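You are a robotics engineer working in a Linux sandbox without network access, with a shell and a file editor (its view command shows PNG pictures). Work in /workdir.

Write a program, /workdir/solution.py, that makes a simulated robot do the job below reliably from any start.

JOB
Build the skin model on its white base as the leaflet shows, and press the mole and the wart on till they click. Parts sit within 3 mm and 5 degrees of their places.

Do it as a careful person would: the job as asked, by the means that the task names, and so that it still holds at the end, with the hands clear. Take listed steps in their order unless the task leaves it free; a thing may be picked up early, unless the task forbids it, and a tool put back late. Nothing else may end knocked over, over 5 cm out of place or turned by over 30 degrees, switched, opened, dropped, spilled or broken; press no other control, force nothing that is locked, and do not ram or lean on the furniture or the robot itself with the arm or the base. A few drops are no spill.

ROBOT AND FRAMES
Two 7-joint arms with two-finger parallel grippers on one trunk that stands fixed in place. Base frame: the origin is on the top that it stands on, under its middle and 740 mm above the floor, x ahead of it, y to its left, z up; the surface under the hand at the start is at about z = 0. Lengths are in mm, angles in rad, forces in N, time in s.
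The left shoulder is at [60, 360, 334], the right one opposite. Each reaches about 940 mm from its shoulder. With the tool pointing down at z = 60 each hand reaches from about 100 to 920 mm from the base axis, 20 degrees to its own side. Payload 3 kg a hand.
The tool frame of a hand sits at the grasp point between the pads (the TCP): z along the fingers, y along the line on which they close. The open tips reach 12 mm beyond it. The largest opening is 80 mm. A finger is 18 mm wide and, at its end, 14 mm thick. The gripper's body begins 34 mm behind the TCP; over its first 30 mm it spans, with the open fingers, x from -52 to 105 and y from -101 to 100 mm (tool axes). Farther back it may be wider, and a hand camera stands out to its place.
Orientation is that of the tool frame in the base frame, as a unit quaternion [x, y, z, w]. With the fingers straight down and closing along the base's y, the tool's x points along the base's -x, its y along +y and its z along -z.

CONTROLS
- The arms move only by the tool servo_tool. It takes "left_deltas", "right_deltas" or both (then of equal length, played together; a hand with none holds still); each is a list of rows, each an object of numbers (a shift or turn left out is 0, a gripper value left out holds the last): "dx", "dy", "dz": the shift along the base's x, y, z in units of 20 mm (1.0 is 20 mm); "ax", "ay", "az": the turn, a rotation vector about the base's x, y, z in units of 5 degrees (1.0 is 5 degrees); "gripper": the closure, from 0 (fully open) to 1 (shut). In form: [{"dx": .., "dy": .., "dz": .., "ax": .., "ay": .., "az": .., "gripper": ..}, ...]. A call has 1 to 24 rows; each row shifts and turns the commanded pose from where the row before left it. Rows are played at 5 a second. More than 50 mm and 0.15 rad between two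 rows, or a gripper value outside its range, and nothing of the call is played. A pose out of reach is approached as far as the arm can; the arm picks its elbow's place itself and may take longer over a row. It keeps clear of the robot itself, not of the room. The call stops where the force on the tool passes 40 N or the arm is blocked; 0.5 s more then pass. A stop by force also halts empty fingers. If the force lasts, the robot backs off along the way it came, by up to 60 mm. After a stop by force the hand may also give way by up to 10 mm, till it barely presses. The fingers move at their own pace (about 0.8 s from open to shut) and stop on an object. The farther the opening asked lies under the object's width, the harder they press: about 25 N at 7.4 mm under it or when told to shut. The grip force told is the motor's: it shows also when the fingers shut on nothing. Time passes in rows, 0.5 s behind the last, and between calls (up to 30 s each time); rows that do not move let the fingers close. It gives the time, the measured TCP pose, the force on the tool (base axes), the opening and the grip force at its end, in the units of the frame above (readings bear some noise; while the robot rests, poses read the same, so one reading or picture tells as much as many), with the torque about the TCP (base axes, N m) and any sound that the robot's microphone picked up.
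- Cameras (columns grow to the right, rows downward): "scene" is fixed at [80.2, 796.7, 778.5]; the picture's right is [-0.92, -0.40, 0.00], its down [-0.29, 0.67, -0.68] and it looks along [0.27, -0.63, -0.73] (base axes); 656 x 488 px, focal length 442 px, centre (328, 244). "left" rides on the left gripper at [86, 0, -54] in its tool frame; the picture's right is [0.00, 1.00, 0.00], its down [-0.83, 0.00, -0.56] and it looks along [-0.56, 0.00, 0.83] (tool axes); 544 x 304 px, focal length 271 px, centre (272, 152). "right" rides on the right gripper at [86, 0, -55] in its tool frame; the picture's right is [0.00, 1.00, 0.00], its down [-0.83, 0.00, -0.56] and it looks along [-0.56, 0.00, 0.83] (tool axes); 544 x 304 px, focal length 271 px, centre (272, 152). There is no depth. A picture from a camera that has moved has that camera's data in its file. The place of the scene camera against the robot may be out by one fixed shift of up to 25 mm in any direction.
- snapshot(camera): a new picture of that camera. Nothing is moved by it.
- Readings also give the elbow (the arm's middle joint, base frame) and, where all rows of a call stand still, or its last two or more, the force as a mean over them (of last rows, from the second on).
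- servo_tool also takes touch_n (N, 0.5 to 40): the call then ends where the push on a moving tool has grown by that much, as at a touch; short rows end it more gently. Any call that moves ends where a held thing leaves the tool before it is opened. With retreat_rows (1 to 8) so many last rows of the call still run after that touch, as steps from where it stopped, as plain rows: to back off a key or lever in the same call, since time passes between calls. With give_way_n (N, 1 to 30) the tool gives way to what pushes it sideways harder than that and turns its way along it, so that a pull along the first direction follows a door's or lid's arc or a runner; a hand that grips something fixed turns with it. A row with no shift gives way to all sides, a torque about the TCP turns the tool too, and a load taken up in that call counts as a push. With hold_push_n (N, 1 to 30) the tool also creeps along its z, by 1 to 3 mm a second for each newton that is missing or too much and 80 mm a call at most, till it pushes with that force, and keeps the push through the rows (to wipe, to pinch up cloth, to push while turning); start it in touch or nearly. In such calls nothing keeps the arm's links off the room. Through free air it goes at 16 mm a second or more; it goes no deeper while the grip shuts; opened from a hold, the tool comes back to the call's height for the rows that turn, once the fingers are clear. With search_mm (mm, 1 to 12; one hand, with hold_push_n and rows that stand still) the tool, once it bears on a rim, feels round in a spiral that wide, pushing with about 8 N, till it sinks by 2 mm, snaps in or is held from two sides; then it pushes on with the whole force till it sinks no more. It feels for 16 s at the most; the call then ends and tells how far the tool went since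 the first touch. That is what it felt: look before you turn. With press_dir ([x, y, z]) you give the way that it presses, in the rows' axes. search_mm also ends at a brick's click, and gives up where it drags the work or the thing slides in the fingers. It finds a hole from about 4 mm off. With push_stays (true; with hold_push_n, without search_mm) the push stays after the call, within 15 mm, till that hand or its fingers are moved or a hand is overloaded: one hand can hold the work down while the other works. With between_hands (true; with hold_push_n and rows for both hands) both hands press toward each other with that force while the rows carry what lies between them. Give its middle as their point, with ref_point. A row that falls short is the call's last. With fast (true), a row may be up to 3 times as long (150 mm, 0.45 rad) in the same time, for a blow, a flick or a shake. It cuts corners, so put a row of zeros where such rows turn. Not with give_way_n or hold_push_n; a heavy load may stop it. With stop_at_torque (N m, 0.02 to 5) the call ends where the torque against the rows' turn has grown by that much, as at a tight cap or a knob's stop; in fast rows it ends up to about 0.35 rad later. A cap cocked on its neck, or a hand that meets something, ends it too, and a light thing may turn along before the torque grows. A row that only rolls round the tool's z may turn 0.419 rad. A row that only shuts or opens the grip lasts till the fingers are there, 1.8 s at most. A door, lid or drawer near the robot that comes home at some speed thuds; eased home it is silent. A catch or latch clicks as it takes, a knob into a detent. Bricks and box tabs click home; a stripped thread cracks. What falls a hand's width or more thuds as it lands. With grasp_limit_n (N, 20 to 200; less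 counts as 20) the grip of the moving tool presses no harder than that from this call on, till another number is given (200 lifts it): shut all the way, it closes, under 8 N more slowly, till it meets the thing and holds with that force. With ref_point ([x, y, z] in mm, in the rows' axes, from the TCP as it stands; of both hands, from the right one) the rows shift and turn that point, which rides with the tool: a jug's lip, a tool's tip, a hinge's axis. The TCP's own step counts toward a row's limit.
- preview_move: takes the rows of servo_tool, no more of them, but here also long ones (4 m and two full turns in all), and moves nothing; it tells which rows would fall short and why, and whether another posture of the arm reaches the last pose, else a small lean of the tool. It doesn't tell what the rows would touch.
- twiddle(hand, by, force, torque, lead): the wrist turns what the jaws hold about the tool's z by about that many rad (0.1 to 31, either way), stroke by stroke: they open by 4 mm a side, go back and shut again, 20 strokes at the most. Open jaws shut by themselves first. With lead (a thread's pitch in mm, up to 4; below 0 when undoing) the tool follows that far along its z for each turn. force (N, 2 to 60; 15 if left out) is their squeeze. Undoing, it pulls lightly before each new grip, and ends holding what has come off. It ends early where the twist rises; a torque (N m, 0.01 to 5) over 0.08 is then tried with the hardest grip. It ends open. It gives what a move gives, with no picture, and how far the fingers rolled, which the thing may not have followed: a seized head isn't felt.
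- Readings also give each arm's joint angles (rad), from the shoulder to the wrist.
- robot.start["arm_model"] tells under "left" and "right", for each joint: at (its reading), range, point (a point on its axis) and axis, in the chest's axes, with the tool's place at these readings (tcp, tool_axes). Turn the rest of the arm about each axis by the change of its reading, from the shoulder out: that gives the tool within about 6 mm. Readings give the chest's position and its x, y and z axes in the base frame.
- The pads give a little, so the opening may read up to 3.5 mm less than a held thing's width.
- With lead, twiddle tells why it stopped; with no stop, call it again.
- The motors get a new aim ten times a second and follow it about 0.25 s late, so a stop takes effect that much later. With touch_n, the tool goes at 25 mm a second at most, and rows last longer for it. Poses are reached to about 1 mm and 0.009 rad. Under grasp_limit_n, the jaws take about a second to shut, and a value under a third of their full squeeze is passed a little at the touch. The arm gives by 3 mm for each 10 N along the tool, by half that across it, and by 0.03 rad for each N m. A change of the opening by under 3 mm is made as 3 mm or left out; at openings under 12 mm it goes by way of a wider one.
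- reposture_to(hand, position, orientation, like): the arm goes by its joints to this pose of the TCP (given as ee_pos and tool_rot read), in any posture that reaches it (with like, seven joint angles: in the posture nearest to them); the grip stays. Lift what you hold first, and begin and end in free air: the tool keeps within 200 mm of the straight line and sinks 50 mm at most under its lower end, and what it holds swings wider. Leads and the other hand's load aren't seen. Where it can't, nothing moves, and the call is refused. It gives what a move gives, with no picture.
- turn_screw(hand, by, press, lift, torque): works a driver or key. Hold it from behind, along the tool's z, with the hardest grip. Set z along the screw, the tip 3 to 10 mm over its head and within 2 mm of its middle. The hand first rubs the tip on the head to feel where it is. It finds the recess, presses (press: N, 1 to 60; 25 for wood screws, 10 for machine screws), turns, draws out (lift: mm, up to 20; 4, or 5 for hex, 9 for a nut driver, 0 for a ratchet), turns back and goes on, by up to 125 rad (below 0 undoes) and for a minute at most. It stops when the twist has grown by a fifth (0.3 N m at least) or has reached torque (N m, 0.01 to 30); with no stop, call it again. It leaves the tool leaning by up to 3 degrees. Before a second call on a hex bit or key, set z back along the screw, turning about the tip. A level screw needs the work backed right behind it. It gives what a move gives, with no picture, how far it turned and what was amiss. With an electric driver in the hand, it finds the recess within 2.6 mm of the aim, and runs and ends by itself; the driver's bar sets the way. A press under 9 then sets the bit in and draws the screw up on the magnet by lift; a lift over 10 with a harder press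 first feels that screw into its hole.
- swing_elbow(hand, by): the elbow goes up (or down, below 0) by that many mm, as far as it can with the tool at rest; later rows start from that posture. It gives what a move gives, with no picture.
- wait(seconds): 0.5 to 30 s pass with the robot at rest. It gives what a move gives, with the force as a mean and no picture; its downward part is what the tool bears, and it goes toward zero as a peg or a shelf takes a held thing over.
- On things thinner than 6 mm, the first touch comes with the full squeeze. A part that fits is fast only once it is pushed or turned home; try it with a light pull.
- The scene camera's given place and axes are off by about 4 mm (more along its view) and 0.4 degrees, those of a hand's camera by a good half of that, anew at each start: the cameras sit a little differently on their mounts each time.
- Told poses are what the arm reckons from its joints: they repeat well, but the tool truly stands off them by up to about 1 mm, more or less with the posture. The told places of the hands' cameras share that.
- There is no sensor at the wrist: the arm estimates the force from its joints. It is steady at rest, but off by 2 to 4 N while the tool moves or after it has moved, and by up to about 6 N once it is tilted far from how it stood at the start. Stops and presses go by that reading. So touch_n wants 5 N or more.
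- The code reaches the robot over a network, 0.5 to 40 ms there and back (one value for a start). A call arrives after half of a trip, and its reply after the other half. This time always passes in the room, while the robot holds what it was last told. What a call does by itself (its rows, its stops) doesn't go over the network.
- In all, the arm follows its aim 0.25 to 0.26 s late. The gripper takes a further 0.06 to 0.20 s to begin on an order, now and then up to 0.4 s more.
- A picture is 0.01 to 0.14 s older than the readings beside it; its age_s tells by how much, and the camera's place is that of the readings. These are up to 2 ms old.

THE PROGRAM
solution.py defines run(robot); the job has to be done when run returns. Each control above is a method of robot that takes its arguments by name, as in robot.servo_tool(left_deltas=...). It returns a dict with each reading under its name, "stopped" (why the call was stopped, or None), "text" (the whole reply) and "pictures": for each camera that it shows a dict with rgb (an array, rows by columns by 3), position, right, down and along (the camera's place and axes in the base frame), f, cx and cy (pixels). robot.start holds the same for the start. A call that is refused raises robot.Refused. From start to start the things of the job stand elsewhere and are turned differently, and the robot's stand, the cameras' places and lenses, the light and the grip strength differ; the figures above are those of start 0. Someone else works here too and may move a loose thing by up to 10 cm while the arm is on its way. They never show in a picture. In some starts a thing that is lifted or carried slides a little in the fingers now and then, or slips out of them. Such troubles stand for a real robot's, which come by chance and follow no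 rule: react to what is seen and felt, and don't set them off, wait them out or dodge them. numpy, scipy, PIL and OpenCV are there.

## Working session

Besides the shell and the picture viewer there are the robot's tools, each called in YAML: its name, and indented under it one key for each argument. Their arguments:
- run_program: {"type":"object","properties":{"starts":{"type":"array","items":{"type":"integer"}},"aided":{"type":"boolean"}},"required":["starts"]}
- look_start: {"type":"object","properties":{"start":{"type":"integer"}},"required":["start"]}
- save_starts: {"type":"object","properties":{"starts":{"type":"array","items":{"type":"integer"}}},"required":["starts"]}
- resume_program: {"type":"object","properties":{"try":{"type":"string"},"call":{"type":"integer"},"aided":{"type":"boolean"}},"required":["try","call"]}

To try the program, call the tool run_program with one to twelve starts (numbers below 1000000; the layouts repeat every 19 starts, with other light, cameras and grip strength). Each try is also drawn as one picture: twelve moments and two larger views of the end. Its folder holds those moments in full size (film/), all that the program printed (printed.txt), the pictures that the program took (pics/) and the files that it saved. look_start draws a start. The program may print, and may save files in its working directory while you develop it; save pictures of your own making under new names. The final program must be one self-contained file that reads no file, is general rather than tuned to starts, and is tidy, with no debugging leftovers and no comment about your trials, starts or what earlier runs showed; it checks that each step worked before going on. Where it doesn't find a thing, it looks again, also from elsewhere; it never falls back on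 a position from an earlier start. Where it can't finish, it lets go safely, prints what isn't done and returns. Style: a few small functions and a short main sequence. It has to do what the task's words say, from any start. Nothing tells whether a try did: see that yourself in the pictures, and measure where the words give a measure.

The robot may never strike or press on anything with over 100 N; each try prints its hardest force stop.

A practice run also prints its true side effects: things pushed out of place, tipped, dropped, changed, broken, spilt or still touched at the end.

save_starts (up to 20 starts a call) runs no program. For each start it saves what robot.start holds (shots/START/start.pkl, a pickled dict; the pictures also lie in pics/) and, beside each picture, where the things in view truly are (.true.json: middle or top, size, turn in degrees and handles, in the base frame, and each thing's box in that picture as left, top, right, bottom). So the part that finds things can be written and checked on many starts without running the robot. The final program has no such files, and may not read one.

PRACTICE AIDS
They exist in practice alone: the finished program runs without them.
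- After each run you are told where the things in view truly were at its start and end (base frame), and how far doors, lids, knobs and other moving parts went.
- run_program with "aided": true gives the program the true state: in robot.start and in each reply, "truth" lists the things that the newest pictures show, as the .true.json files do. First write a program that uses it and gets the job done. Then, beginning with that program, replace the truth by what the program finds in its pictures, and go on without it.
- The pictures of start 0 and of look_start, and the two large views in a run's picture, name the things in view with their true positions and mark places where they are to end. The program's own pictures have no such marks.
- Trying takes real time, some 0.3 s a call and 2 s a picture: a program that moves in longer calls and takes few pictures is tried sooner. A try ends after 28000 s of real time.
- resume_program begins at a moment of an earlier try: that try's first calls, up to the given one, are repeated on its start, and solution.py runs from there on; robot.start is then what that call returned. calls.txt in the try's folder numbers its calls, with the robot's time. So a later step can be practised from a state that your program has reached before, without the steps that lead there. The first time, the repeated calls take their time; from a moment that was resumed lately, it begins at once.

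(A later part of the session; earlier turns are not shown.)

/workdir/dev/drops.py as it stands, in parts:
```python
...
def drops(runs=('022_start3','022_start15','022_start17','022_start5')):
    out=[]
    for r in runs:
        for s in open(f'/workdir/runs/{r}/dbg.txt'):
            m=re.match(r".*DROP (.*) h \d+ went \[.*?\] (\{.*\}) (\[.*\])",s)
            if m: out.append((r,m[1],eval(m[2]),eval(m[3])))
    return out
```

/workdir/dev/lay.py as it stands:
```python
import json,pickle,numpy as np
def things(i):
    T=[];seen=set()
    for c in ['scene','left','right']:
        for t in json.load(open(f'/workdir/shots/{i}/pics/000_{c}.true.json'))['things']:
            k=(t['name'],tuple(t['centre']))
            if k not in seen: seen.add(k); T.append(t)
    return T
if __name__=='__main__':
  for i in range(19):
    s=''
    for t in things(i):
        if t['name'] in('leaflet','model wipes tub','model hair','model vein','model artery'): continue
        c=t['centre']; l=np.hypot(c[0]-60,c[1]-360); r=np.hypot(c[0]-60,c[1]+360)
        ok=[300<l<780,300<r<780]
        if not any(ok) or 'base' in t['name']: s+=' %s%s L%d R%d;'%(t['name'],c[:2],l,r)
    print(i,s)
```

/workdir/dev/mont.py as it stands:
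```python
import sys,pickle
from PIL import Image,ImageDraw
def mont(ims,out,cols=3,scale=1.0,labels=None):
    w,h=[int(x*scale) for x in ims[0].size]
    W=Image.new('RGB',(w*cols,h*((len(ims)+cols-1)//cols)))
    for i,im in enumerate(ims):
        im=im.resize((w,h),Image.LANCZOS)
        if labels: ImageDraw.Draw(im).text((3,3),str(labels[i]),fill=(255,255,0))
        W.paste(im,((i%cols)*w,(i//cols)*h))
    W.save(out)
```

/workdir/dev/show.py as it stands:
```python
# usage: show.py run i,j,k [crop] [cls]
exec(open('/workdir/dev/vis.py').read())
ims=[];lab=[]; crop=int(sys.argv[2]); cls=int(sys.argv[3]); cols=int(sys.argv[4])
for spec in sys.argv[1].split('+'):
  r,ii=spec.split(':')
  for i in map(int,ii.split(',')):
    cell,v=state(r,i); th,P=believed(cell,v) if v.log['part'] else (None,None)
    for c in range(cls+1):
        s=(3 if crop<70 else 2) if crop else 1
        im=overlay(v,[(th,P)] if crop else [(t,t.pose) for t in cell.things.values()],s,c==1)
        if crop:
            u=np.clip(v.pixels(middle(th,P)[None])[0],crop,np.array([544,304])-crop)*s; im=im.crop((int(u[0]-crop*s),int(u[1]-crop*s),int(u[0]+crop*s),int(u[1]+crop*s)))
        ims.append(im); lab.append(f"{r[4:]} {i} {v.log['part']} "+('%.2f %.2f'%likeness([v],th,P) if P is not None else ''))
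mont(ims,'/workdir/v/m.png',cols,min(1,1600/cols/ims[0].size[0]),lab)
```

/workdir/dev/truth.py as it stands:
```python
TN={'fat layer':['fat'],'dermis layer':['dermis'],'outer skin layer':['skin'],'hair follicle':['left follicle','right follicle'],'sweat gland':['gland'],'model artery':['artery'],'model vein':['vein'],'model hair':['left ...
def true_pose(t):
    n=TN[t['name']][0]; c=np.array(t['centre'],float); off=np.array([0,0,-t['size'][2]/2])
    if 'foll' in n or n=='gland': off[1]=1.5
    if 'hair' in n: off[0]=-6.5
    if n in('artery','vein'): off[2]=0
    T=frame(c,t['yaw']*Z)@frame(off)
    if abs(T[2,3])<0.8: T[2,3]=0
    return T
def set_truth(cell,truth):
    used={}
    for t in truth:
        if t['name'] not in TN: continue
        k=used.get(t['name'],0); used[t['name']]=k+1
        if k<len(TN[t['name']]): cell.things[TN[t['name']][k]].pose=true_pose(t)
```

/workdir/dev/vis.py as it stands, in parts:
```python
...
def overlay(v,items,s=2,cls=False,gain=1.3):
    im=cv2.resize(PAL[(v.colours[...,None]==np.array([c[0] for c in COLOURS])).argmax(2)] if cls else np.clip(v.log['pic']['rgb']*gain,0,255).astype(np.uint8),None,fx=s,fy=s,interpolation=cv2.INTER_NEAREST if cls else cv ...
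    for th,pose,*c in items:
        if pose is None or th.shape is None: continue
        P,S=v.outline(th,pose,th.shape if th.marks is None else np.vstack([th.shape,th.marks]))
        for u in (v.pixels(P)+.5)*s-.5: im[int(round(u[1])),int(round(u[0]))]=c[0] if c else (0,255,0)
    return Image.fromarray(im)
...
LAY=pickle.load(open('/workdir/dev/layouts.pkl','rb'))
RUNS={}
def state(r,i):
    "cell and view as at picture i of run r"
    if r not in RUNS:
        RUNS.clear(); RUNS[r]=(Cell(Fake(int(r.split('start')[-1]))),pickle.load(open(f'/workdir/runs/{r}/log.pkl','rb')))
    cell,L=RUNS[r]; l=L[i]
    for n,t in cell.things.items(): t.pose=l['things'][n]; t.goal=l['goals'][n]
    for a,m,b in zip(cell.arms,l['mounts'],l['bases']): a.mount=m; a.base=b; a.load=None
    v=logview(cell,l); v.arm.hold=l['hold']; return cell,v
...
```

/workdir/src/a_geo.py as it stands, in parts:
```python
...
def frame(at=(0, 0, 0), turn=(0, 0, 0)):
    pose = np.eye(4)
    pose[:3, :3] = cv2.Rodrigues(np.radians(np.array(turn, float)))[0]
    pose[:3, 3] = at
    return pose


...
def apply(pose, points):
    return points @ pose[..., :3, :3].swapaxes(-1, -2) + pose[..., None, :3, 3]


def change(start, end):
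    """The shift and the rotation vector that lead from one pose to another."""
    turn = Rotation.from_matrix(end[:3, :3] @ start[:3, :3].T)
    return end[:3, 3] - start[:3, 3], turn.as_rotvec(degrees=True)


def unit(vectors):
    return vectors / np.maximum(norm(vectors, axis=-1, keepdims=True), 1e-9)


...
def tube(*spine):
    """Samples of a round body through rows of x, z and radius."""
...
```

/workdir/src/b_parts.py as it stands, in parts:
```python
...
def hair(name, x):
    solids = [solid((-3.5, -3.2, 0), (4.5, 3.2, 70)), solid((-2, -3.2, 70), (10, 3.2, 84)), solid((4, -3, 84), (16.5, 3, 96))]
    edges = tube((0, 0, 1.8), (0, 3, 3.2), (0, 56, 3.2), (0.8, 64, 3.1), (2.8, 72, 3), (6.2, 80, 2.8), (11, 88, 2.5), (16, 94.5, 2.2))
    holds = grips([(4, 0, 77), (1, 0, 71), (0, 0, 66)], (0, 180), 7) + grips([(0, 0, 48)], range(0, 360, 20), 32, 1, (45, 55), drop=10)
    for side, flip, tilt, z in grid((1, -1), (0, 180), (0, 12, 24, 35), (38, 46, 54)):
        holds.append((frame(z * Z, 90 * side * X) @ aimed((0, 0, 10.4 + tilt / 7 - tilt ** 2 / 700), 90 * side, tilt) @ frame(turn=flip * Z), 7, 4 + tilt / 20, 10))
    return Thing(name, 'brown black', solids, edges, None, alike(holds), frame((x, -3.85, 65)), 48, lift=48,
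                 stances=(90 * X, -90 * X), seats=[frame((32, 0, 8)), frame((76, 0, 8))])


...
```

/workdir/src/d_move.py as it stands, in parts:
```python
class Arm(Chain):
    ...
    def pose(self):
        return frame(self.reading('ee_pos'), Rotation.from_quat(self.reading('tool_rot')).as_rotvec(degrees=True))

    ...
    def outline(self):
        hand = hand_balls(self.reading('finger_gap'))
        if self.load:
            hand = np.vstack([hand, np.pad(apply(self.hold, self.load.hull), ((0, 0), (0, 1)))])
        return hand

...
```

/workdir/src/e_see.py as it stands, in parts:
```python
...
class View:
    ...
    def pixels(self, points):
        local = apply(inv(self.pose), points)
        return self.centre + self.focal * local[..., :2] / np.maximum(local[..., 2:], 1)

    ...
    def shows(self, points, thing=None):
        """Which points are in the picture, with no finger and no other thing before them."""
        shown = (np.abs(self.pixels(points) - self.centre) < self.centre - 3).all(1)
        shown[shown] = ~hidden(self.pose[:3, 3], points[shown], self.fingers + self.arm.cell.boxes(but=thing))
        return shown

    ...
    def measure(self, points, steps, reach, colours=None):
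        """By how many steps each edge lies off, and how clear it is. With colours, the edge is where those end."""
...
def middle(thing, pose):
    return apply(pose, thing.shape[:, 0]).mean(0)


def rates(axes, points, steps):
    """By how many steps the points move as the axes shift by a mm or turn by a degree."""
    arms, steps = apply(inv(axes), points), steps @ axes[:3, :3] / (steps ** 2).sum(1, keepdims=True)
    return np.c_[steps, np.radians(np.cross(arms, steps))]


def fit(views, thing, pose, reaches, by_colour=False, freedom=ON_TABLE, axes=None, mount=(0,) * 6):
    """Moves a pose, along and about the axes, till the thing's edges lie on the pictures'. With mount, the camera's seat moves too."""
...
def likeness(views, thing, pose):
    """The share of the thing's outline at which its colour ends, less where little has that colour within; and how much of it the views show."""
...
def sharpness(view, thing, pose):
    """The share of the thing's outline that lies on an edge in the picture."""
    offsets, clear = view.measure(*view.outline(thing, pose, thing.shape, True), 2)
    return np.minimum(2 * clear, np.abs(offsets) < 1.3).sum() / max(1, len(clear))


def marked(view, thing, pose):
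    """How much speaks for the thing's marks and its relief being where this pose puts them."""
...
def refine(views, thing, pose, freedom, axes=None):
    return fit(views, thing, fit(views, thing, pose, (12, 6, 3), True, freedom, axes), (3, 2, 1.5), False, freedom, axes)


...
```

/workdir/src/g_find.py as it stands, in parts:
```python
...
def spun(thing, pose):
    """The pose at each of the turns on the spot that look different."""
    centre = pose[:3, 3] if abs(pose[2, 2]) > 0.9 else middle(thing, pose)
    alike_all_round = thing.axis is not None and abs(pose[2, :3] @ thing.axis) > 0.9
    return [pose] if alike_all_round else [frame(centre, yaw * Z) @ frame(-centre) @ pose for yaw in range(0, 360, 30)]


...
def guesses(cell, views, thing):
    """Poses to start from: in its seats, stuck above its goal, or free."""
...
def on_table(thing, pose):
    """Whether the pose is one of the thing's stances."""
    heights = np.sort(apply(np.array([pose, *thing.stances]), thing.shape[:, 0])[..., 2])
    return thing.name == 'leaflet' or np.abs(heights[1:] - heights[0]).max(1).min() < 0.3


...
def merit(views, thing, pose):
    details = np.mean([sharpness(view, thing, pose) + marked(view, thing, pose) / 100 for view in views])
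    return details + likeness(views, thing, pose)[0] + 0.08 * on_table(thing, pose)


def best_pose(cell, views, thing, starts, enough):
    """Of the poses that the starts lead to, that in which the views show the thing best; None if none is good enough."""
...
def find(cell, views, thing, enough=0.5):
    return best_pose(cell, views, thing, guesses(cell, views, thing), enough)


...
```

View /workdir/v/m.png

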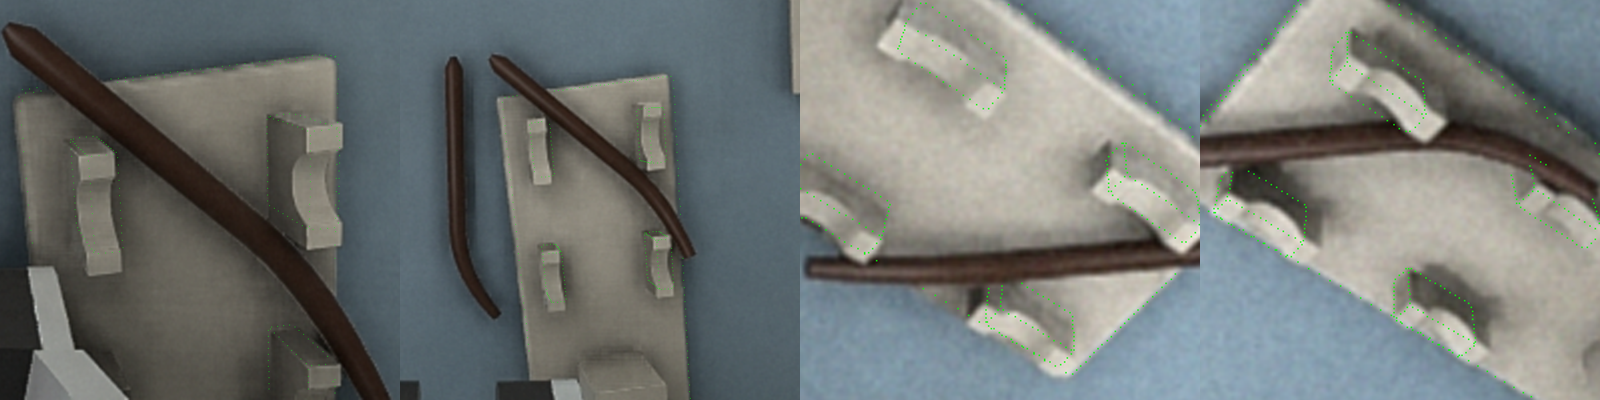

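```bash
cd /workdir; export OMP_NUM_THREADS=1; python dev/show.py 023_start3:308,309,310,311,322,323,324,325,360,361,362,363+023_start17:176,177,178,179 33 0 8; cat dev/drops.py
```

```text
import re
def drops(runs=('022_start3','022_start15','022_start17','022_start5')):
    out=[]
    for r in runs:
        for s in open(f'/workdir/runs/{r}/dbg.txt'):
            m=re.match(r".*DROP (.*) h \d+ went \[.*?\] (\{.*\}) (\[.*\])",s)
            if m: out.append((r,m[1],eval(m[2]),eval(m[3])))
    return out
```

View /workdir/v/m.png

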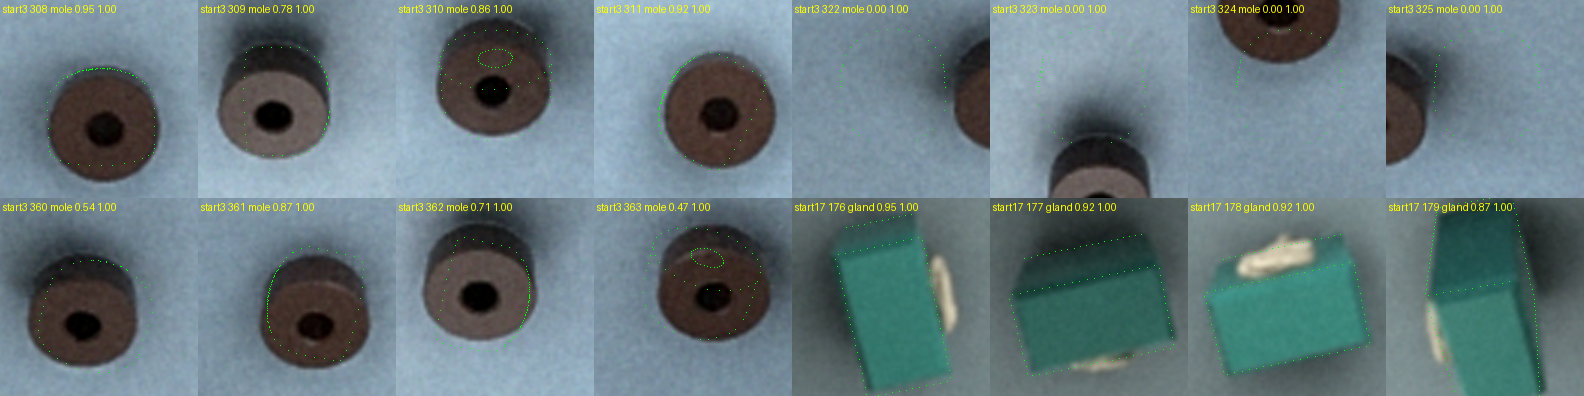

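```bash
cd /workdir; export OMP_NUM_THREADS=1; cat dev/load.py; cat > dev/t14.py <<'E'
# rivals of an inspection: t14.py run:last[,last] 
exec(open('/workdir/dev/vis.py').read())
np.set_printoptions(suppress=True,precision=1,linewidth=200)
ims=[]
for spec in sys.argv[1].split('+'):
  r,ii=spec.split(':')
  for i in map(int,ii.split(',')):
    views=[state(r,k)[1] for k in range(i-3,i+1)]; cell=RUNS[r][0]; th=cell.things[views[0].log['part']]; th.upset=True
    P=best_pose(cell,views,th,spun(th,th.pose)+guesses(cell,views,th),0.35); print(r,i,'best score %.2f'%find.score,find.n)
    for p in sorted(find.all,key=lambda p:-merit(views,th,p))[:int(sys.argv[2])]:
        print('   up%s z%.1f m%.2f(s%.2f k%.0f l%.2f)'%(p[2,:3].round(1),middle(th,p)[2],merit(views,th,p),np.mean([sharpness(v,th,p) for v in views]),np.mean([marked(v,th,p) for v in views]),likeness(views,th,p)[0]),on_table(th,p))
    for v in views:
        crop=33; u=np.clip(v.pixels(middle(th,P)[None])[0],crop,np.array([544,304])-crop)*3
        for c in 0,1: ims.append(overlay(v,[(th,P)],3,c).crop((int(u[0]-crop*3),int(u[1]-crop*3),int(u[0]+crop*3),int(u[1]+crop*3))))
mont(ims,'/workdir/v/m.png',8,1,['']*len(ims))
E
python dev/t14.py 023_start3:311,325,363+023_start17:179 4
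```

```text
import sys,pickle,time,glob,os
sys.path.insert(0,'/workdir/dev')
for f in sorted(glob.glob('/workdir/src/[a-x]_*.py')): exec(compile(open(f).read(),f,'exec'))
np.set_printoptions(suppress=True,precision=2,linewidth=200)
from lay import things as laythings
exec(open('/workdir/dev/truth.py').read())
023_start3 311 best score 0.88 21
   up[-1.  0.  0.] z10.8 m1.83(s0.87 k-3 l0.90) True
   up[0. 0. 1.] z10.0 m1.82(s0.78 k0 l0.95) True
   up[-1.  0.  0.] z10.8 m1.80(s0.82 k-0 l0.90) True
   up[-1.  0.  0.] z10.8 m1.76(s0.80 k-2 l0.91) True
023_start3 325 best score 0.84 19
   up[-1.  0.  0.] z10.8 m1.78(s0.88 k-2 l0.85) True
   up[-1.  0.  0.] z10.8 m1.77(s0.83 k-5 l0.92) True
   up[-1.  0.  0.] z10.8 m1.72(s0.76 k-2 l0.90) True
   up[-1.  0.  0.] z10.8 m1.71(s0.75 k-2 l0.89) True
023_start3 363 best score 0.87 24
   up[-0.  0. -1.] z6.0 m1.98(s0.99 k12 l0.79) True
   up[-1.  0.  0.] z10.8 m1.78(s0.80 k-4 l0.94) True
   up[-1.  0.  0.] z10.8 m1.76(s0.79 k-5 l0.94) True
   up[-1.  0.  0.] z10.8 m1.74(s0.74 k-4 l0.96) True
023_start17 179 best score 0.90 168
   up[0.1 0.  1. ] z14.6 m1.82(s0.85 k4 l0.92) False
   up[-0.1  0.  -1. ] z14.6 m1.81(s0.85 k3 l0.92) False
   up[-0.1 -0.   1. ] z14.6 m1.68(s0.85 k-9 l0.92) False
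   up[ 0.1 -0.  -1. ] z14.6 m1.67(s0.85 k-11 l0.92) False
```

View /workdir/v/m.png

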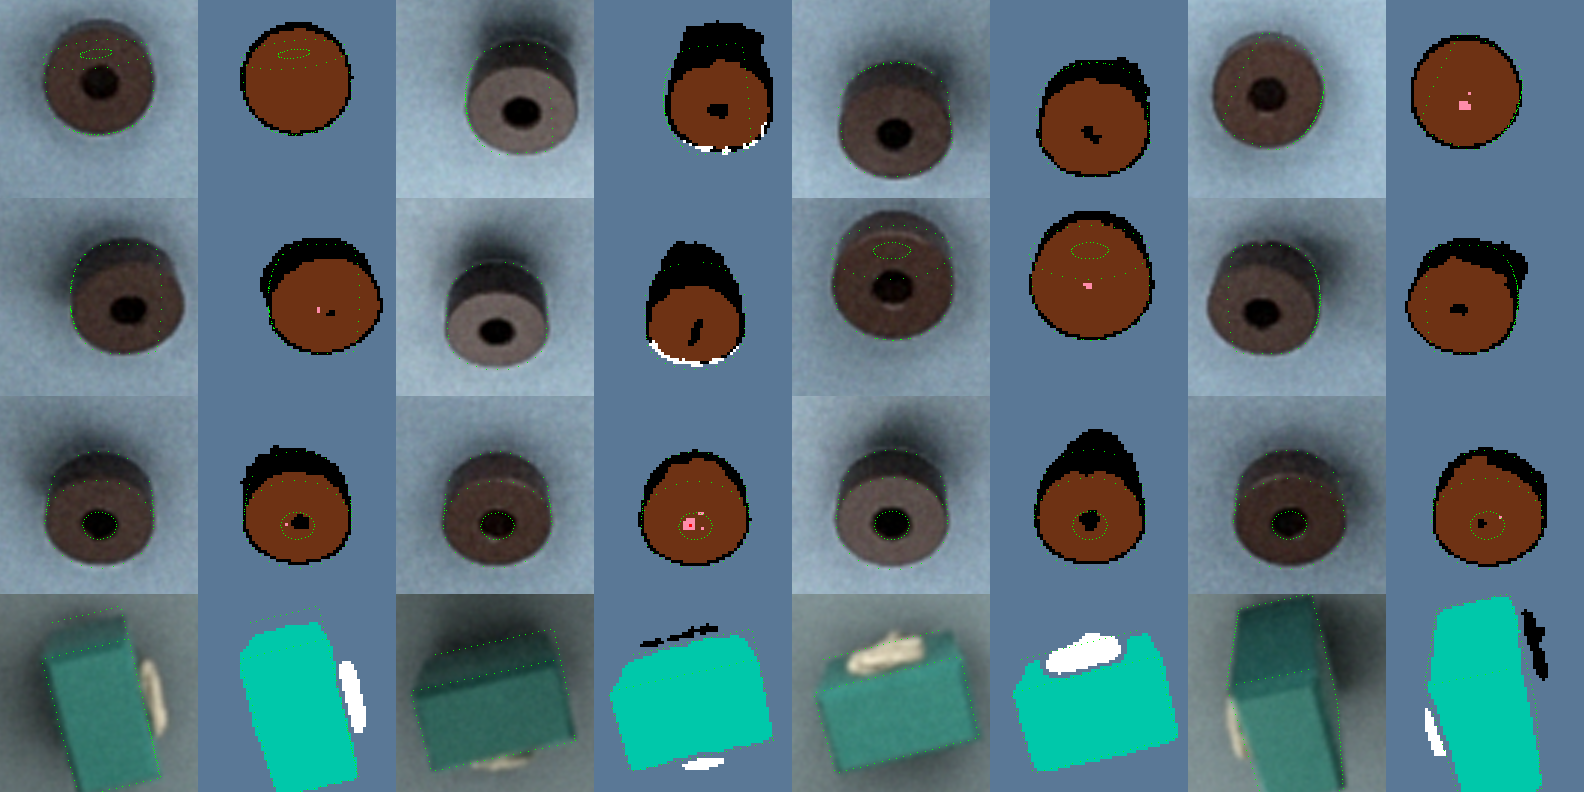

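```bash
cd /workdir; for r in runs/01[6-9]* runs/021*; do [ -f $r/dbg.txt ] && grep -E "(choose|inspect) (left|right) hair" $r/dbg.txt | sed -E 's/ +/ /g; s/\[ /[/g; s/ \]/]/g; s/^ ?[0-9]+ #[0-9]+ c[0-9]+ //' | awk -v r=$(basename $r) '/choose/{match($0,/\[[^]]*\]/); s=s" G"substr($0,RSTART,RLENGTH)} /inspect/{match($0,/err \[[^]]*\] tilt [0-9]+/); e=substr($0,RSTART,RLENGTH); n=split(e,a," "); s=s" "(/goal/?"=":"")a[n-2] a[n]} END{print r,s}'; done | tr -d '.' | cut -c1-170; cat /tmp/plan3.txt | tail -n +8
```

```text
017_start3 
017_start8 
018_start10 
018_start11 
018_start3  -06]2 G[4 0 77] =-16]3 -07]2 G[4 0 77] =-09]3
018_start8  04]2 G[4 0 77] =06]2 -02]2 G[4 0 77] =03]2
021_start10 
021_start11  -07]2 G[4 0 77] =15]1 -18]2 G[4 0 77] =-14]3
021_start13 
021_start14  -16]2 G[4 0 77]
021_start15  -01]2 G[4 0 77] =-02]3 =-03]3 -09]2 G[4 0 77] =11]2 =27]3 G[4 0 77] =-02]3 =12]2
021_start16  -09]2 G[0 0 48] -0]2 G[0 0 48] 01]2 G[0 0 48] 04]2 G[0 0 48] -08]2 G[0 0 48] -01]2 G[0 0 48] -19]2 G[0 0 48] -09]2 G[0 0 48] -06]2 G[0 0 48]
021_start17  02]2 G[4 0 77] =-01]3 =-08]3 -06]2 G[4 0 77] =-18]2 =-08]3 =-09]2
021_start9  -25]2 G[4 0 77] =-02]4 -13]2 G[0 0 48] -16]2 G[0 0 48] -18]2 G[0 0 48] -12]2 G[0 0 48] -08]2 G[0 0 48] -05]2 G[0 0 48] -01]2 G[0 0 48] =62]4 G[4 0 77] =6]4 =-
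7  | dermis r 7.6 z42 t35 RELAY [350. 100.   0.] | dermis l 3.8 z34 t0 | skin l 6.2 z20 t11 | right hair r 7.0 z77 t11
8 
9  | artery r 9.4 z8 t36 RELAY [ 400. -150.    7.] | artery l 3.3 z10 t0 | vein r 7.3 z9 t24 | dermis r 6.8 z42 t35 RELAY [400.  -0.   0.] | dermis l 3.9 z34 t0 | skin l 6.3 z20 t11 | left hair r 7.1 z77 t11 | right hair r 8.1 z48 t54
10  | left hair r 6.8 z77 t22 | right hair r 7.4 z77 t11 | wart r 8.3 z18 t54
11  | left follicle r 5.3 z22 t0 RELAY [ 550. -300.    0.] | left follicle r 2.9 z38 t0 | wart l 6.3 z20 t32
```

```bash
cd /workdir; grep -E "right hair|hold|lower" runs/021_start9/dbg.txt | tail -22 | sed -E 's/ +/ /g' | cut -c1-170
```

```text
1039 #170 c722 TROUBLE in confirm the right hair has moved
1044 #170 c724 TROUBLE in pick the right hair has moved
1050 #172 c729 inspect right hair True 0.72 [ 341.4 -661. 7.6] err [-1.3 0.7 -0.3 -0.5] tilt 2/1
1050 #172 c729 choose right hair right 8.2 [ 0. 0. 48.] [-0.1 -0.7 -0.7] 
1062 #175 c739 TROUBLE in confirm the right hair has moved
1067 #175 c741 TROUBLE in pick the right hair has moved
1073 #177 c746 inspect right hair True 0.85 [ 341.6 -661.3 7.7] err [-1.2 0.5 -0.2 -0.1] tilt 2/1
1073 #177 c746 choose right hair right 8.3 [ 0. 0. 48.] [-0.4 -0.7 -0.6] 
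1098 #182 c765 hold err [ 0.5 -0.6 -0.4 -3.2] tilt 2/0 gap 5.2 slid [0.2 0.1 0.3] [ 0. 0.3 -0. ]
1107 #182 c771 lower True 0.3 [-1.2 -0.7 0.2]
1125 #184 c782 inspect right hair True 0.65 [ 273.2 -291.5 65.7] err [ 1.3 -0.1 -0.3 6.2] tilt 4/0 off goal [ 2. -1.1 0.8] [0.1 0.2 8.5]
1125 #184 c782 choose right hair left 2.4 [ 4. 0. 77.] [ 0. 0. -1.] 
1146 #189 c798 hold err [ 0.8 -1. -0.4 5.9] tilt 4/0 gap 5.2 slid [-0.1 -0.5 0.1] [-0. -0. 0.]
1155 #189 c802 lower True 0.7 [0.7 2.9 7.9]
1165 #191 c809 inspect right hair True 0.69 [ 273. -291.9 65.5] err [ 1.1 -0.4 -0.5 6. ] tilt 4/0 off goal [ 0.5 -2. 0.6] [-0. 0.1 -0.1]
1165 #191 c809 DONE right hair
1195 #198 c831 hold err [-0.2 -0.2 -0.3 0. ] tilt 0/0 gap 20.7 slid [ 0. -0.5 0.4] [0. 0. 0.]
1201 #198 c836 lower True 2.6 [-1.4 0.6 3. ]
1302 #215 c911 hold err [-0. 0.1 -0.8 0. ] tilt 0/0 gap 20.7 slid [-0.2 0.6 0.9] [ 0. 0.2 -0. ]
1310 #215 c917 lower True 1.8 [2.1 1.4 0.6]
1341 #219 c940 inspect right hair True 0.66 [ 272.6 -291.7 65.8] err [ 0.7 -0.4 -0.2 4.8] tilt 4/0 off goal [ 0. -1.8 0.9] [ 0.2 0.3 -1.3]
1341 #219 c940 DONE right hair
```

```bash
cd /workdir; export OMP_NUM_THREADS=1; cat > dev/t15.py <<'E'
# hair yaw accuracy
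exec(open('/workdir/dev/vis.py').read()); import re
np.set_printoptions(suppress=True,precision=1,linewidth=200)
E={}
for r in ['018_start3','018_start8','021_start11','021_start15','021_start17','021_start9','021_start16','023_start15']:
    out=''
    for s in open(f'/workdir/runs/{r}/dbg.txt'):
        m=re.match(r".*#(\d+) c\d+ inspect (\w+ hair) True",s)
        if not m or ' up ' in s: continue
        i=int(m[1]); views=[state(r,k)[1] for k in (i-1,i)]; cell=RUNS[r][0]; th=cell.things[m[2]]; tr=views[1].log['truth']
        c=[t for t in tr if t['name']=='model hair']
        if not c: continue
        t=min(c,key=lambda t:norm(t['centre']-middle(th,th.pose))); P0=th.goal if th.goal is not None else th.pose
        if norm(t['centre']-middle(th,th.pose))>20: continue
        for k,fr in enumerate([(10,10,.5,.5,.5,10),(10,10,.5,3,3,10),(10,10,.2,3,3,10)]):
            P=refine(views,th,P0,fr); y=(np.degrees(np.arctan2(P[1,0],P[0,0]))-t['yaw']+180)%360-180
            E.setdefault((th.goal is not None,k),[]).append((y,np.degrees(np.arccos(P[2,2]))-t['tilt']))
for k in sorted(E): e=np.array(E[k]); print(k,len(e),'yaw rms %.2f max %.1f'%(np.sqrt((e[:,0]**2).mean()),np.abs(e[:,0]).max()),'tilt err %.1f +- %.1f'%(e[:,1].mean(),e[:,1].std()),e[:,0] if k[0] else '')
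E
python dev/t15.py; tail -n +13 /tmp/plan3.txt
```

```text
(False, 0) 29 yaw rms 1.08 max 2.5 tilt err -1.5 +- 0.3 
(False, 1) 29 yaw rms 0.95 max 3.3 tilt err -1.3 +- 0.4 
(False, 2) 29 yaw rms 0.94 max 3.3 tilt err -1.3 +- 0.5 
(True, 0) 22 yaw rms 2.48 max 6.2 tilt err -2.6 +- 1.0 [-1.6 -0.9  0.6  0.8  1.5 -1.4 -0.4  1.   3.3 -0.1  1.1 -0.6 -1.8 -0.9 -1.1 -0.3  6.2  6.  -2.3  5.1  0.7  1.2]
(True, 1) 22 yaw rms 2.43 max 4.8 tilt err -1.4 +- 1.1 [-1.4  0.8 -0.9 -3.6  3.2  0.3 -3.2  0.5  2.1 -1.2  2.2 -1.3 -4.5 -2.9 -1.8  1.6  0.7  0.3 -1.5 -0.1 -4.8 -4.5]
(True, 2) 22 yaw rms 2.51 max 5.0 tilt err -1.4 +- 1.2 [-1.5  0.9 -3.1 -3.9  3.1  0.2 -3.1  0.4  2.1 -0.9  2.1 -1.2 -5.  -2.9 -2.   1.6  1.6  0.1 -1.5  0.1 -4.7 -3.7]
12  | skin l 6.3 z17 t11
13  | dermis l 6.6 z34 t22 | left follicle l 6.3 z38 t24
```

```bash
cd /workdir; export OMP_NUM_THREADS=1; cat > dev/t16.py <<'E'
# hair spine from lying hairs: rectified pictures
exec(open('/workdir/dev/vis.py').read()); from drops import drops
np.set_printoptions(suppress=True,precision=2,linewidth=200)
print([t for t in LAY[3] if t['name']=='model hair'][0])
ims=[];res=[]
sets=[(r,name,ii) for r,name,t,ii in drops() if 'hair' in name]+[('023_start3','right hair',[265,266,267,268,269])]
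for r,name,ii in sets:
    views=[state(r,i)[1] for i in ii]; cell=RUNS[r][0]; th=cell.things[name]; th.upset=True
    P=find(cell,views,th,0.35)
    if P is None or not on_table(th,P): continue
    for v in views:
        zz,xx=np.meshgrid(np.arange(-4,100,.2),np.arange(-8,24,.2)); pts=apply(P,np.c_[xx.ravel(),0*xx.ravel(),zz.ravel()])
        sight=unit(v.pose[:3,3]-pts.mean(0))
        if not v.shows(pts[::500],th).all(): continue
        u=np.float32(v.pixels(pts)).reshape(*xx.shape,2); im=cv2.remap(np.float32(v.log['pic']['rgb']),u,None,cv2.INTER_CUBIC)
        b=im[...,2]; bg=np.percentile(b,60); w=np.clip((bg*.62-b)/(bg*.2),0,1); c=(w*xx).sum(0)/(w.sum(0)+1e-9); wd=w.sum(0)*.2
        k=zz[0]; s=(k>6)&(k<50); c=c-np.polyval(np.polyfit(k[s],c[s],1),k)
        res.append(np.r_[[c[np.abs(k-z)<.5].mean() for z in (50,56,60,64,68,72,76,80,84,88,92)],k[wd>1][[0,-1]],sight[2]])
        if len(ims)<8: ims.append(Image.fromarray(np.uint8(np.clip(im*1.3,0,255))))
res=np.array(res); print(len(res)); print(np.median(res,0)); print(res.std(0))
print(np.interp((50,56,60,64,68,72,76,80,84,88,92),(56,64,72,80,88,94.5),(0,.8,2.8,6.2,11,16)))
mont(ims,'/workdir/v/m.png',3,1,['']*len(ims))
E
python dev/t16.py; tail -n +15 /tmp/plan3.txt
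```

```text
{'name': 'model hair', 'centre': [485.0, -319.0, 56.0], 'size': [20.0, 7.0, 96.0], 'yaw': -32.0, 'tilt': 2, 'foot_top_z': [8.0, 105.0], 'box': [511, 218, 532, 239]}
6
[-0.05 -0.13 -0.25  0.07  0.5   1.26  2.47  4.05  6.21  8.74 11.43 -0.3  95.5   0.83]
[0.2  0.1  0.25 0.36 0.4  0.39 0.48 0.62 0.77 0.97 1.01 0.49 0.44 0.05]
[ 0.    0.    0.4   0.8   1.8   2.8   4.5   6.2   8.6  11.   14.08]
14  | dermis r 12.1 z34 t45 RELAY [ 350. -350.    0.] | dermis l 3.9 z34 t0
15  | fat l 8.3 z26 t11
```

```bash
cd /workdir; export OMP_NUM_THREADS=1; sed -i 's/tube((0, 0, 1.8), (0, 3, 3.2), (0, 56, 3.2), (0.8, 64, 3.1), (2.8, 72, 3), (6.2, 80, 2.8), (11, 88, 2.5), (16, 94.5, 2.2))/tube((0, 0, 1.8), (0, 3, 3.2), (0, 62, 3.2), (0.6, 69, 3.1), (2.4, 76, 3), (5.5, 83, 2.8), (9.7, 89, 2.5), (14.6, 94.5, 2.2))/' src/b_parts.py; python dev/t15.py; python dev/show.py 021_start9:183,184,190,191,218,219+021_start15:145,146 62 0 4
```

```text
(False, 0) 29 yaw rms 1.31 max 3.3 tilt err -1.5 +- 0.3 
(False, 1) 29 yaw rms 1.86 max 3.7 tilt err -0.3 +- 0.5 
(False, 2) 29 yaw rms 1.91 max 4.5 tilt err -0.3 +- 0.5 
(True, 0) 22 yaw rms 2.54 max 5.4 tilt err -2.3 +- 0.6 [ 0.7 -1.5  0.2  3.   1.1 -2.   0.2  1.9  4.  -1.4  0.5 -1.1 -1.6 -1.8 -2.2 -0.6  5.4  5.1 -1.8  4.6  0.6  3.3]
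(True, 1) 22 yaw rms 4.97 max 12.5 tilt err 0.0 +- 1.4 [ 3.1 -3.   0.5 -4.   1.7 -5.7  3.2  5.4  8.4 -6.9 -1.1 -8.3  2.6 -3.1 -5.8  0.8 -0.9 -1.5  4.6  3.  -2.  12.5]
(True, 2) 22 yaw rms 5.18 max 12.5 tilt err -0.2 +- 1.0 [ 3.1 -2.7  0.  -0.8  1.8 -8.2  3.2  5.1  8.8 -5.7 -0.8 -8.2  1.6 -2.9 -7.4  0.4 -2.8 -2.9  5.6  3.9 -2.  12.5]Traceback (most recent call last):
  File "/workdir/dev/show.py", line 7, in <module>
    cell,v=state(r,i); th,P=believed(cell,v) if v.log['part'] else (None,None)
           ~~~~~^^^^^
  File "<string>", line 37, in state
IndexError: list index out of range
```

```bash
cd /workdir; export OMP_NUM_THREADS=1; cat > /tmp/h.py <<'E'
exec(open('/workdir/dev/vis.py').read())
ims=[]
for r,i in (('021_start9',184),('021_start9',219),('021_start17',None),('018_start3',None)):
    if i is None: i=int([s for s in open(f'/workdir/runs/{r}/dbg.txt') if 'inspect right hair' in s][-1].split('#')[1].split()[0])
    views=[state(r,k)[1] for k in (i-1,i)]; cell=RUNS[r][0]; th=cell.things['right hair']
    P=refine(views,th,th.goal,(10,10,.5,3,3,10))
    for v in views:
        c=36; u=np.clip(v.pixels(apply(P,np.array([[4,0,68.]])))[0],c,np.array([544,304])-c)*5
        im=np.array(overlay(v,[],5)); Q,S=v.outline(th,P,th.shape); o,cl=v.measure(Q,S,1.5)
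        for x,y in ((v.pixels(Q)+.5)*5).astype(int): im[y-1:y+1,x-1:x+1]=(0,255,0)
        ims.append(Image.fromarray(im).crop((int(u[0]-5*c),int(u[1]-5*c),int(u[0]+5*c),int(u[1]+5*c))))
mont(ims,'/workdir/v/m.png',4,1,['']*8)
E
python /tmp/h.py
```

```text
(no output)
```

View /workdir/v/m.png

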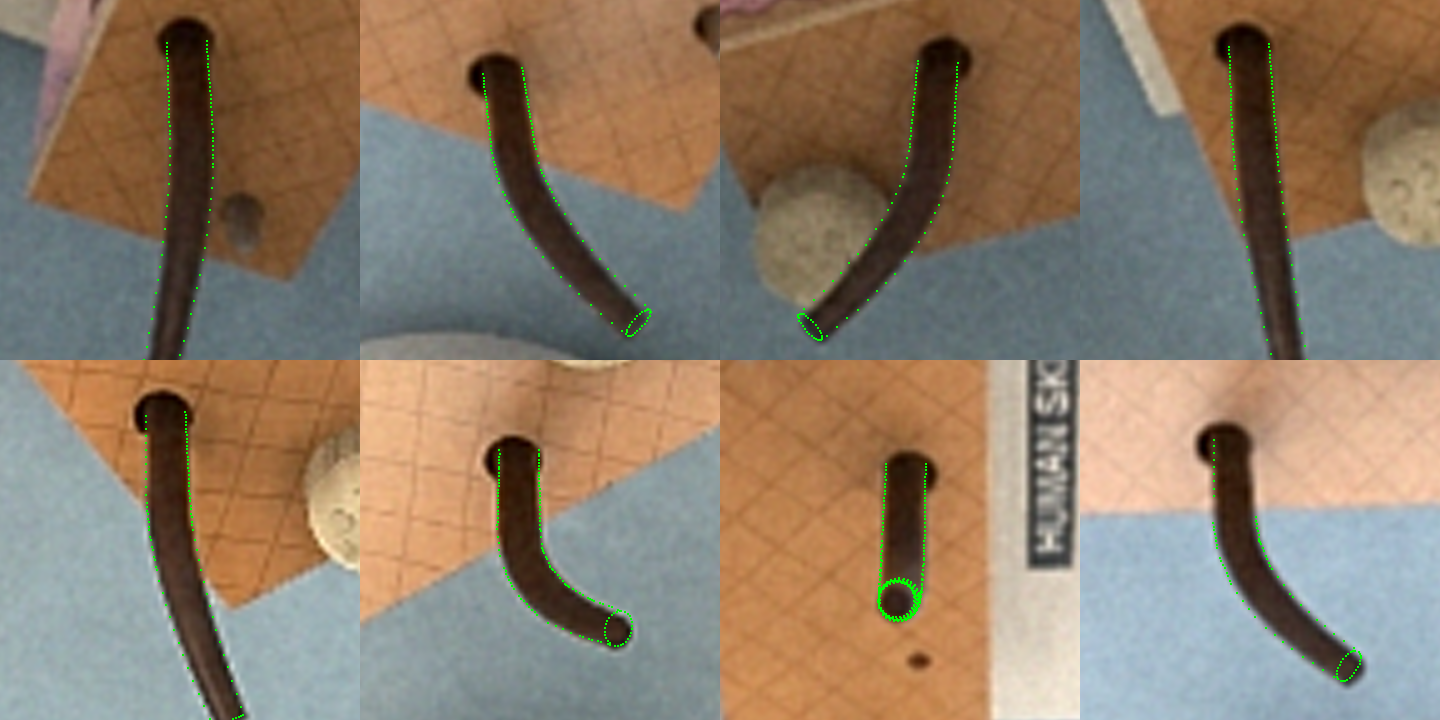

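```bash
cd /workdir; export OMP_NUM_THREADS=1; python - <<'E'
s=open('dev/t15.py').read()
s=s.replace("""        for k,fr in enumerate([(10,10,.5,.5,.5,10),(10,10,.5,3,3,10),(10,10,.2,3,3,10)]):
            P=refine(views,th,P0,fr);""","""        if th.goal is not None: print(r[4:],m[2][0],'%.0f/%d'%((t['yaw']-np.degrees(np.arctan2(P0[1,0],P0[0,0]))+180)%360-180,t['tilt']),end='; ')
        S0=th.shape
        for k,(fr,sp) in enumerate(product([(10,10,.5,.1,3,10),(10,10,.5,.3,3,10),(10,10,.5,.5,.5,10)],SP)):
            th.shape=tube(*sp); P0=frame(P0[:3,3],np.degrees(np.arctan2(P0[1,0],P0[0,0]))*Z)
            P=refine(views,th,P0,fr,P0@frame(41*Z));""").replace("E={}","E={}; SP=[((0, 0, 1.8), (0, 3, 3.2), (0, 62, 3.2), (0.6, 69, 3.1), (2.4, 76, 3), (5.5, 83, 2.8), (9.7, 89, 2.5), (14.6, 94.5, 2.2)),((0, 0, 1.8), (0, 3, 3.2), (0, 58, 3.1), (0.7, 66, 2.95), (2.5, 74, 2.75), (5.6, 82, 2.45), (9.7, 89, 2.15), (14.4, 95, 1.9))]").replace(",e[:,0] if k[0] else ''","")
open('dev/t15.py','w').write(s)
E
python dev/t15.py;  tail -n +17 /tmp/plan3.txt
```

```text
start3 l 2/3; start3 r 1/3; start8 l -0/2; start8 r -0/2; start11 l -0/1; start11 r 1/3; start15 l 1/3; start15 r 0/2; start15 l 1/3; start15 l 1/3; start15 r 0/2; start17 l -0/3; start17 r 2/2; start17 l 1/3; start17 r 2/2; start9 l 1/4; start9 r 2/4; start9 r -6/4; start9 l 1/4; start9 r -6/4; start15 r -2/4; start15 r -2/4; (False, 0) 29 yaw rms 4.73 max 23.7 tilt err -0.3 +- 0.5
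(False, 1) 29 yaw rms 2.03 max 7.2 tilt err -0.5 +- 0.4
(False, 2) 29 yaw rms 4.64 max 23.2 tilt err -0.3 +- 0.5
(False, 3) 29 yaw rms 1.91 max 6.7 tilt err -0.5 +- 0.4
(False, 4) 29 yaw rms 1.69 max 5.0 tilt err -1.5 +- 0.2
(False, 5) 29 yaw rms 1.24 max 3.6 tilt err -1.3 +- 0.3
(True, 0) 22 yaw rms 3.39 max 7.8 tilt err -0.8 +- 0.9
(True, 1) 22 yaw rms 2.93 max 8.1 tilt err -0.6 +- 0.3
(True, 2) 22 yaw rms 3.23 max 7.5 tilt err -0.9 +- 0.7
(True, 3) 22 yaw rms 2.85 max 7.9 tilt err -0.6 +- 0.3
(True, 4) 22 yaw rms 2.57 max 5.3 tilt err -2.3 +- 0.7
(True, 5) 22 yaw rms 2.95 max 8.8 tilt err -2.0 +- 0.7
16  | fat l 5.5 z26 t0 RELAY [550. -50.   0.] | fat r 4.7 z26 t11 | artery l 9.5 z10 t0 RELAY [450. -50.   7.] | artery r 9.7 z9 t24 | dermis r 8.8 z42 t11 | left follicle l 6.8 z22 t0 RELAY [450.   0.   0.] | left follicle r 4.4 z38 t11 | gland l 5.4 z35 t24 RELAY [450. 250.   0.] | gland r 3.6 z38 t0 | right follicle l 6.4 z35 t24 RELAY [450. 250.   0.] | right follicle r 3.3 z38 t0 | skin l 9.2 z20 t35 RELAY [400. 350.   0.] | skin r 5.4 z20 t11 | left hair r 7.7 z48 t45 | mole l 6.5 z20 t35
17  | fat l 8.3 z26 t11 | gland l 7.0 z38 t45 | skin l 6.3 z20 t24 RELAY [450.  50.  -0.] | skin r 3.4 z20 t0
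18  | fat l 5.9 z30 t35 RELAY [450. 150.   0.] | fat r 2.9 z26 t0 | left follicle l 6.7 z38 t24 | gland l 8.2 z38 t45
```

```bash
cd /workdir; export OMP_NUM_THREADS=1; cat > dev/t17.py <<'E'
# bundle fit of the hair's spine
exec(open('/workdir/dev/vis.py').read()); import re; from drops import drops
np.set_printoptions(suppress=True,precision=2,linewidth=200)
sets=[]
def keep(r,ii,name,lying):
    vs=[state(r,k)[1] for k in ii]; cell=RUNS[r][0]; th=cell.things[name]
    if lying: th.upset=True; P=find(cell,vs,th,.35)
    else: P=th.pose
    if P is None: return
    for l in RUNS[r][1]: l['truth']=None
    sets.append((cell,{n:t.pose for n,t in cell.things.items()},th,vs,P))
for r in ['018_start3','018_start8','021_start11','021_start15','021_start17','021_start9']:
    for s in open(f'/workdir/runs/{r}/dbg.txt'):
        m=re.match(r".*#(\d+) c\d+ choose (\w+ hair).* 77",s)
        if m and sum(x[0] is RUNS.get(r,[0])[0] for x in sets)<2: i=int(m[1]); keep(r,range(i-1,i+3),m[2],0)
for r,name,t,ii in drops():
    if 'hair' in name and t['tilt']==90: keep(r,ii,name,1)
keep('023_start3',[264,265,266,267,268,269],'right hair',1)
print(len(sets))
sp=np.array(((0, 0, 1.8), (0, 3, 3.2),(0,30,3.2), (0, 54, 3.2),(0, 62, 3.2), (0.6, 69, 3.1), (2.4, 76, 3), (5.5, 83, 2.8), (9.7, 89, 2.5), (14.6, 94.5, 2.2))); K=len(sp)
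poses=[s[4] for s in sets]
for it in range(5):
    H=np.zeros((3*K,3*K)); g=np.zeros(3*K); rr=[]
    sh=tube(*sp); 
    for si,(cell,st,th,vs,_) in enumerate(sets):
        for n,p in st.items(): cell.things[n].pose=p
        th.shape=sh; P=poses[si]=fit(vs,th,poses[si],(3,2,1.5),False,(5,5,5,3,3,5)); A=[];b=[]
        for vi,v in enumerate(vs):
            Q,S=v.outline(th,P,sh,True); o,c=v.measure(Q,S,1.5); L=apply(inv(P),Q); Sl=S@P[:3,:3]/(S**2).sum(1,keepdims=True)
            d=norm(L[:,None,[0,2]]-sp[:,:2],axis=2); k=np.interp(L[:,2]+.5*np.maximum(0,L[:,0]-3),sp[:,1]+.5*np.maximum(0,sp[:,0]-3),range(K)); W=np.maximum(0,1-np.abs(k[:,None]-np.arange(K)))
            own=np.zeros((len(Q),2*len(vs))); own[:,2*vi:2*vi+2]=rates(v.pose,Q,S)[:,:2]
            w=c/(1+(o/.5)**2)**.5; rr+=list(o[c>.7])
            A.append(np.c_[W*Sl[:,:1],W*Sl[:,2:],W*norm(Sl,axis=1)[:,None],rates(P@frame(50*Z),Q,S),own]*w[:,None]); b.append(o*w)
        A=np.vstack(A); b=np.concatenate(b); M=A.T@A; M[3*K:,3*K:]+=np.diag([.01]*6+[3]*2*len(vs)); t=A.T@b; J=M[:3*K,3*K:]@inv(M[3*K:,3*K:])
        H+=M[:3*K,:3*K]-J@M[3*K:,:3*K]; g+=t[:3*K]-J@t[3*K:]
    pr=np.r_[[1e6]*3+[5]*(K-3),[1e3]+[1e6]*(K-2)+[5],[5]*K]; d=np.linalg.solve(H+np.diag(pr),g); sp=sp+d.reshape(3,K).T
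    print(it,'rms %.3f'%np.sqrt(np.mean(np.square(rr))))
print(sp.T)
print([ (change(frame(P[:3,3],np.degrees(np.arctan2(P[1,0],P[0,0]))*Z),P)[1]@frame(turn=np.degrees(np.arctan2(P[1,0],P[0,0]))*Z)[:3,:3])[:2].round(1).tolist() for P in poses[:12]])
E
python dev/t17.py
```

```text
21
0 rms 0.540
1 rms 0.448
2 rms 0.431
3 rms 0.426
4 rms 0.421
[[ 0.    0.   -0.    0.28  0.18  1.05  2.97  6.01  9.67 14.25]
 [-0.04  3.   30.   54.   62.   69.   76.   83.   89.   94.77]
 [ 1.33  3.26  3.15  2.94  3.06  2.89  2.85  2.57  2.32  2.11]]
[[0.4, 1.5], [0.3, 1.7], [0.5, 2.2], [0.2, 1.7], [0.5, 2.0], [0.5, 1.7], [0.6, 1.5], [0.7, 1.5], [0.2, 1.4], [0.3, 1.7], [0.3, 1.7], [-2.7, 3.7]]
```

```bash
cd /workdir; export OMP_NUM_THREADS=1; sed -i 's/tube((0, 0, 1.8), (0, 3, 3.2), (0, 62, 3.2).*$/tube((0, 0, 1.4), (0, 3, 3.2), (0, 59, 3), (1.05, 69, 2.9), (2.95, 76, 2.8), (6, 83, 2.55), (9.7, 89, 2.3), (14.25, 94.8, 2.1))/' src/b_parts.py; python - <<'E'
s=open('dev/t15.py').read()
a=s.index("        if th.goal is not None: print"); b=s.index("y=(np.degrees(np.arctan2(P[1,0]")
s=s[:a]+"""        for k,(fr,lean) in enumerate(product([(10,10,.5,.2,.2,10),(10,10,.5,.5,.5,10),(10,10,.5,1,1,10)],(0,1.8))):
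            P0=frame(P0[:3,3],np.degrees(np.arctan2(P0[1,0],P0[0,0]))*Z)
            P=refine(views,th,P0@frame(turn=lean*Y),fr); """+s[b:]
open('dev/t15.py','w').write(s)
E
python dev/t15.py
```

```text
(False, 0) 29 yaw rms 1.70 max 5.2 tilt err -2.0 +- 0.3
(False, 1) 29 yaw rms 1.37 max 4.2 tilt err -0.4 +- 0.3
(False, 2) 29 yaw rms 1.08 max 3.0 tilt err -1.3 +- 0.3
(False, 3) 29 yaw rms 1.19 max 3.7 tilt err -0.5 +- 0.2
(False, 4) 29 yaw rms 0.87 max 2.1 tilt err -0.7 +- 0.3
(False, 5) 29 yaw rms 1.05 max 2.5 tilt err -0.5 +- 0.3
(True, 0) 22 yaw rms 3.26 max 9.6 tilt err -2.8 +- 0.9
(True, 1) 22 yaw rms 2.79 max 7.9 tilt err -1.1 +- 0.8
(True, 2) 22 yaw rms 2.75 max 7.9 tilt err -2.0 +- 0.7
(True, 3) 22 yaw rms 2.53 max 6.5 tilt err -0.9 +- 0.5
(True, 4) 22 yaw rms 1.95 max 3.8 tilt err -0.8 +- 0.4
(True, 5) 22 yaw rms 1.95 max 4.2 tilt err -0.6 +- 0.4
```

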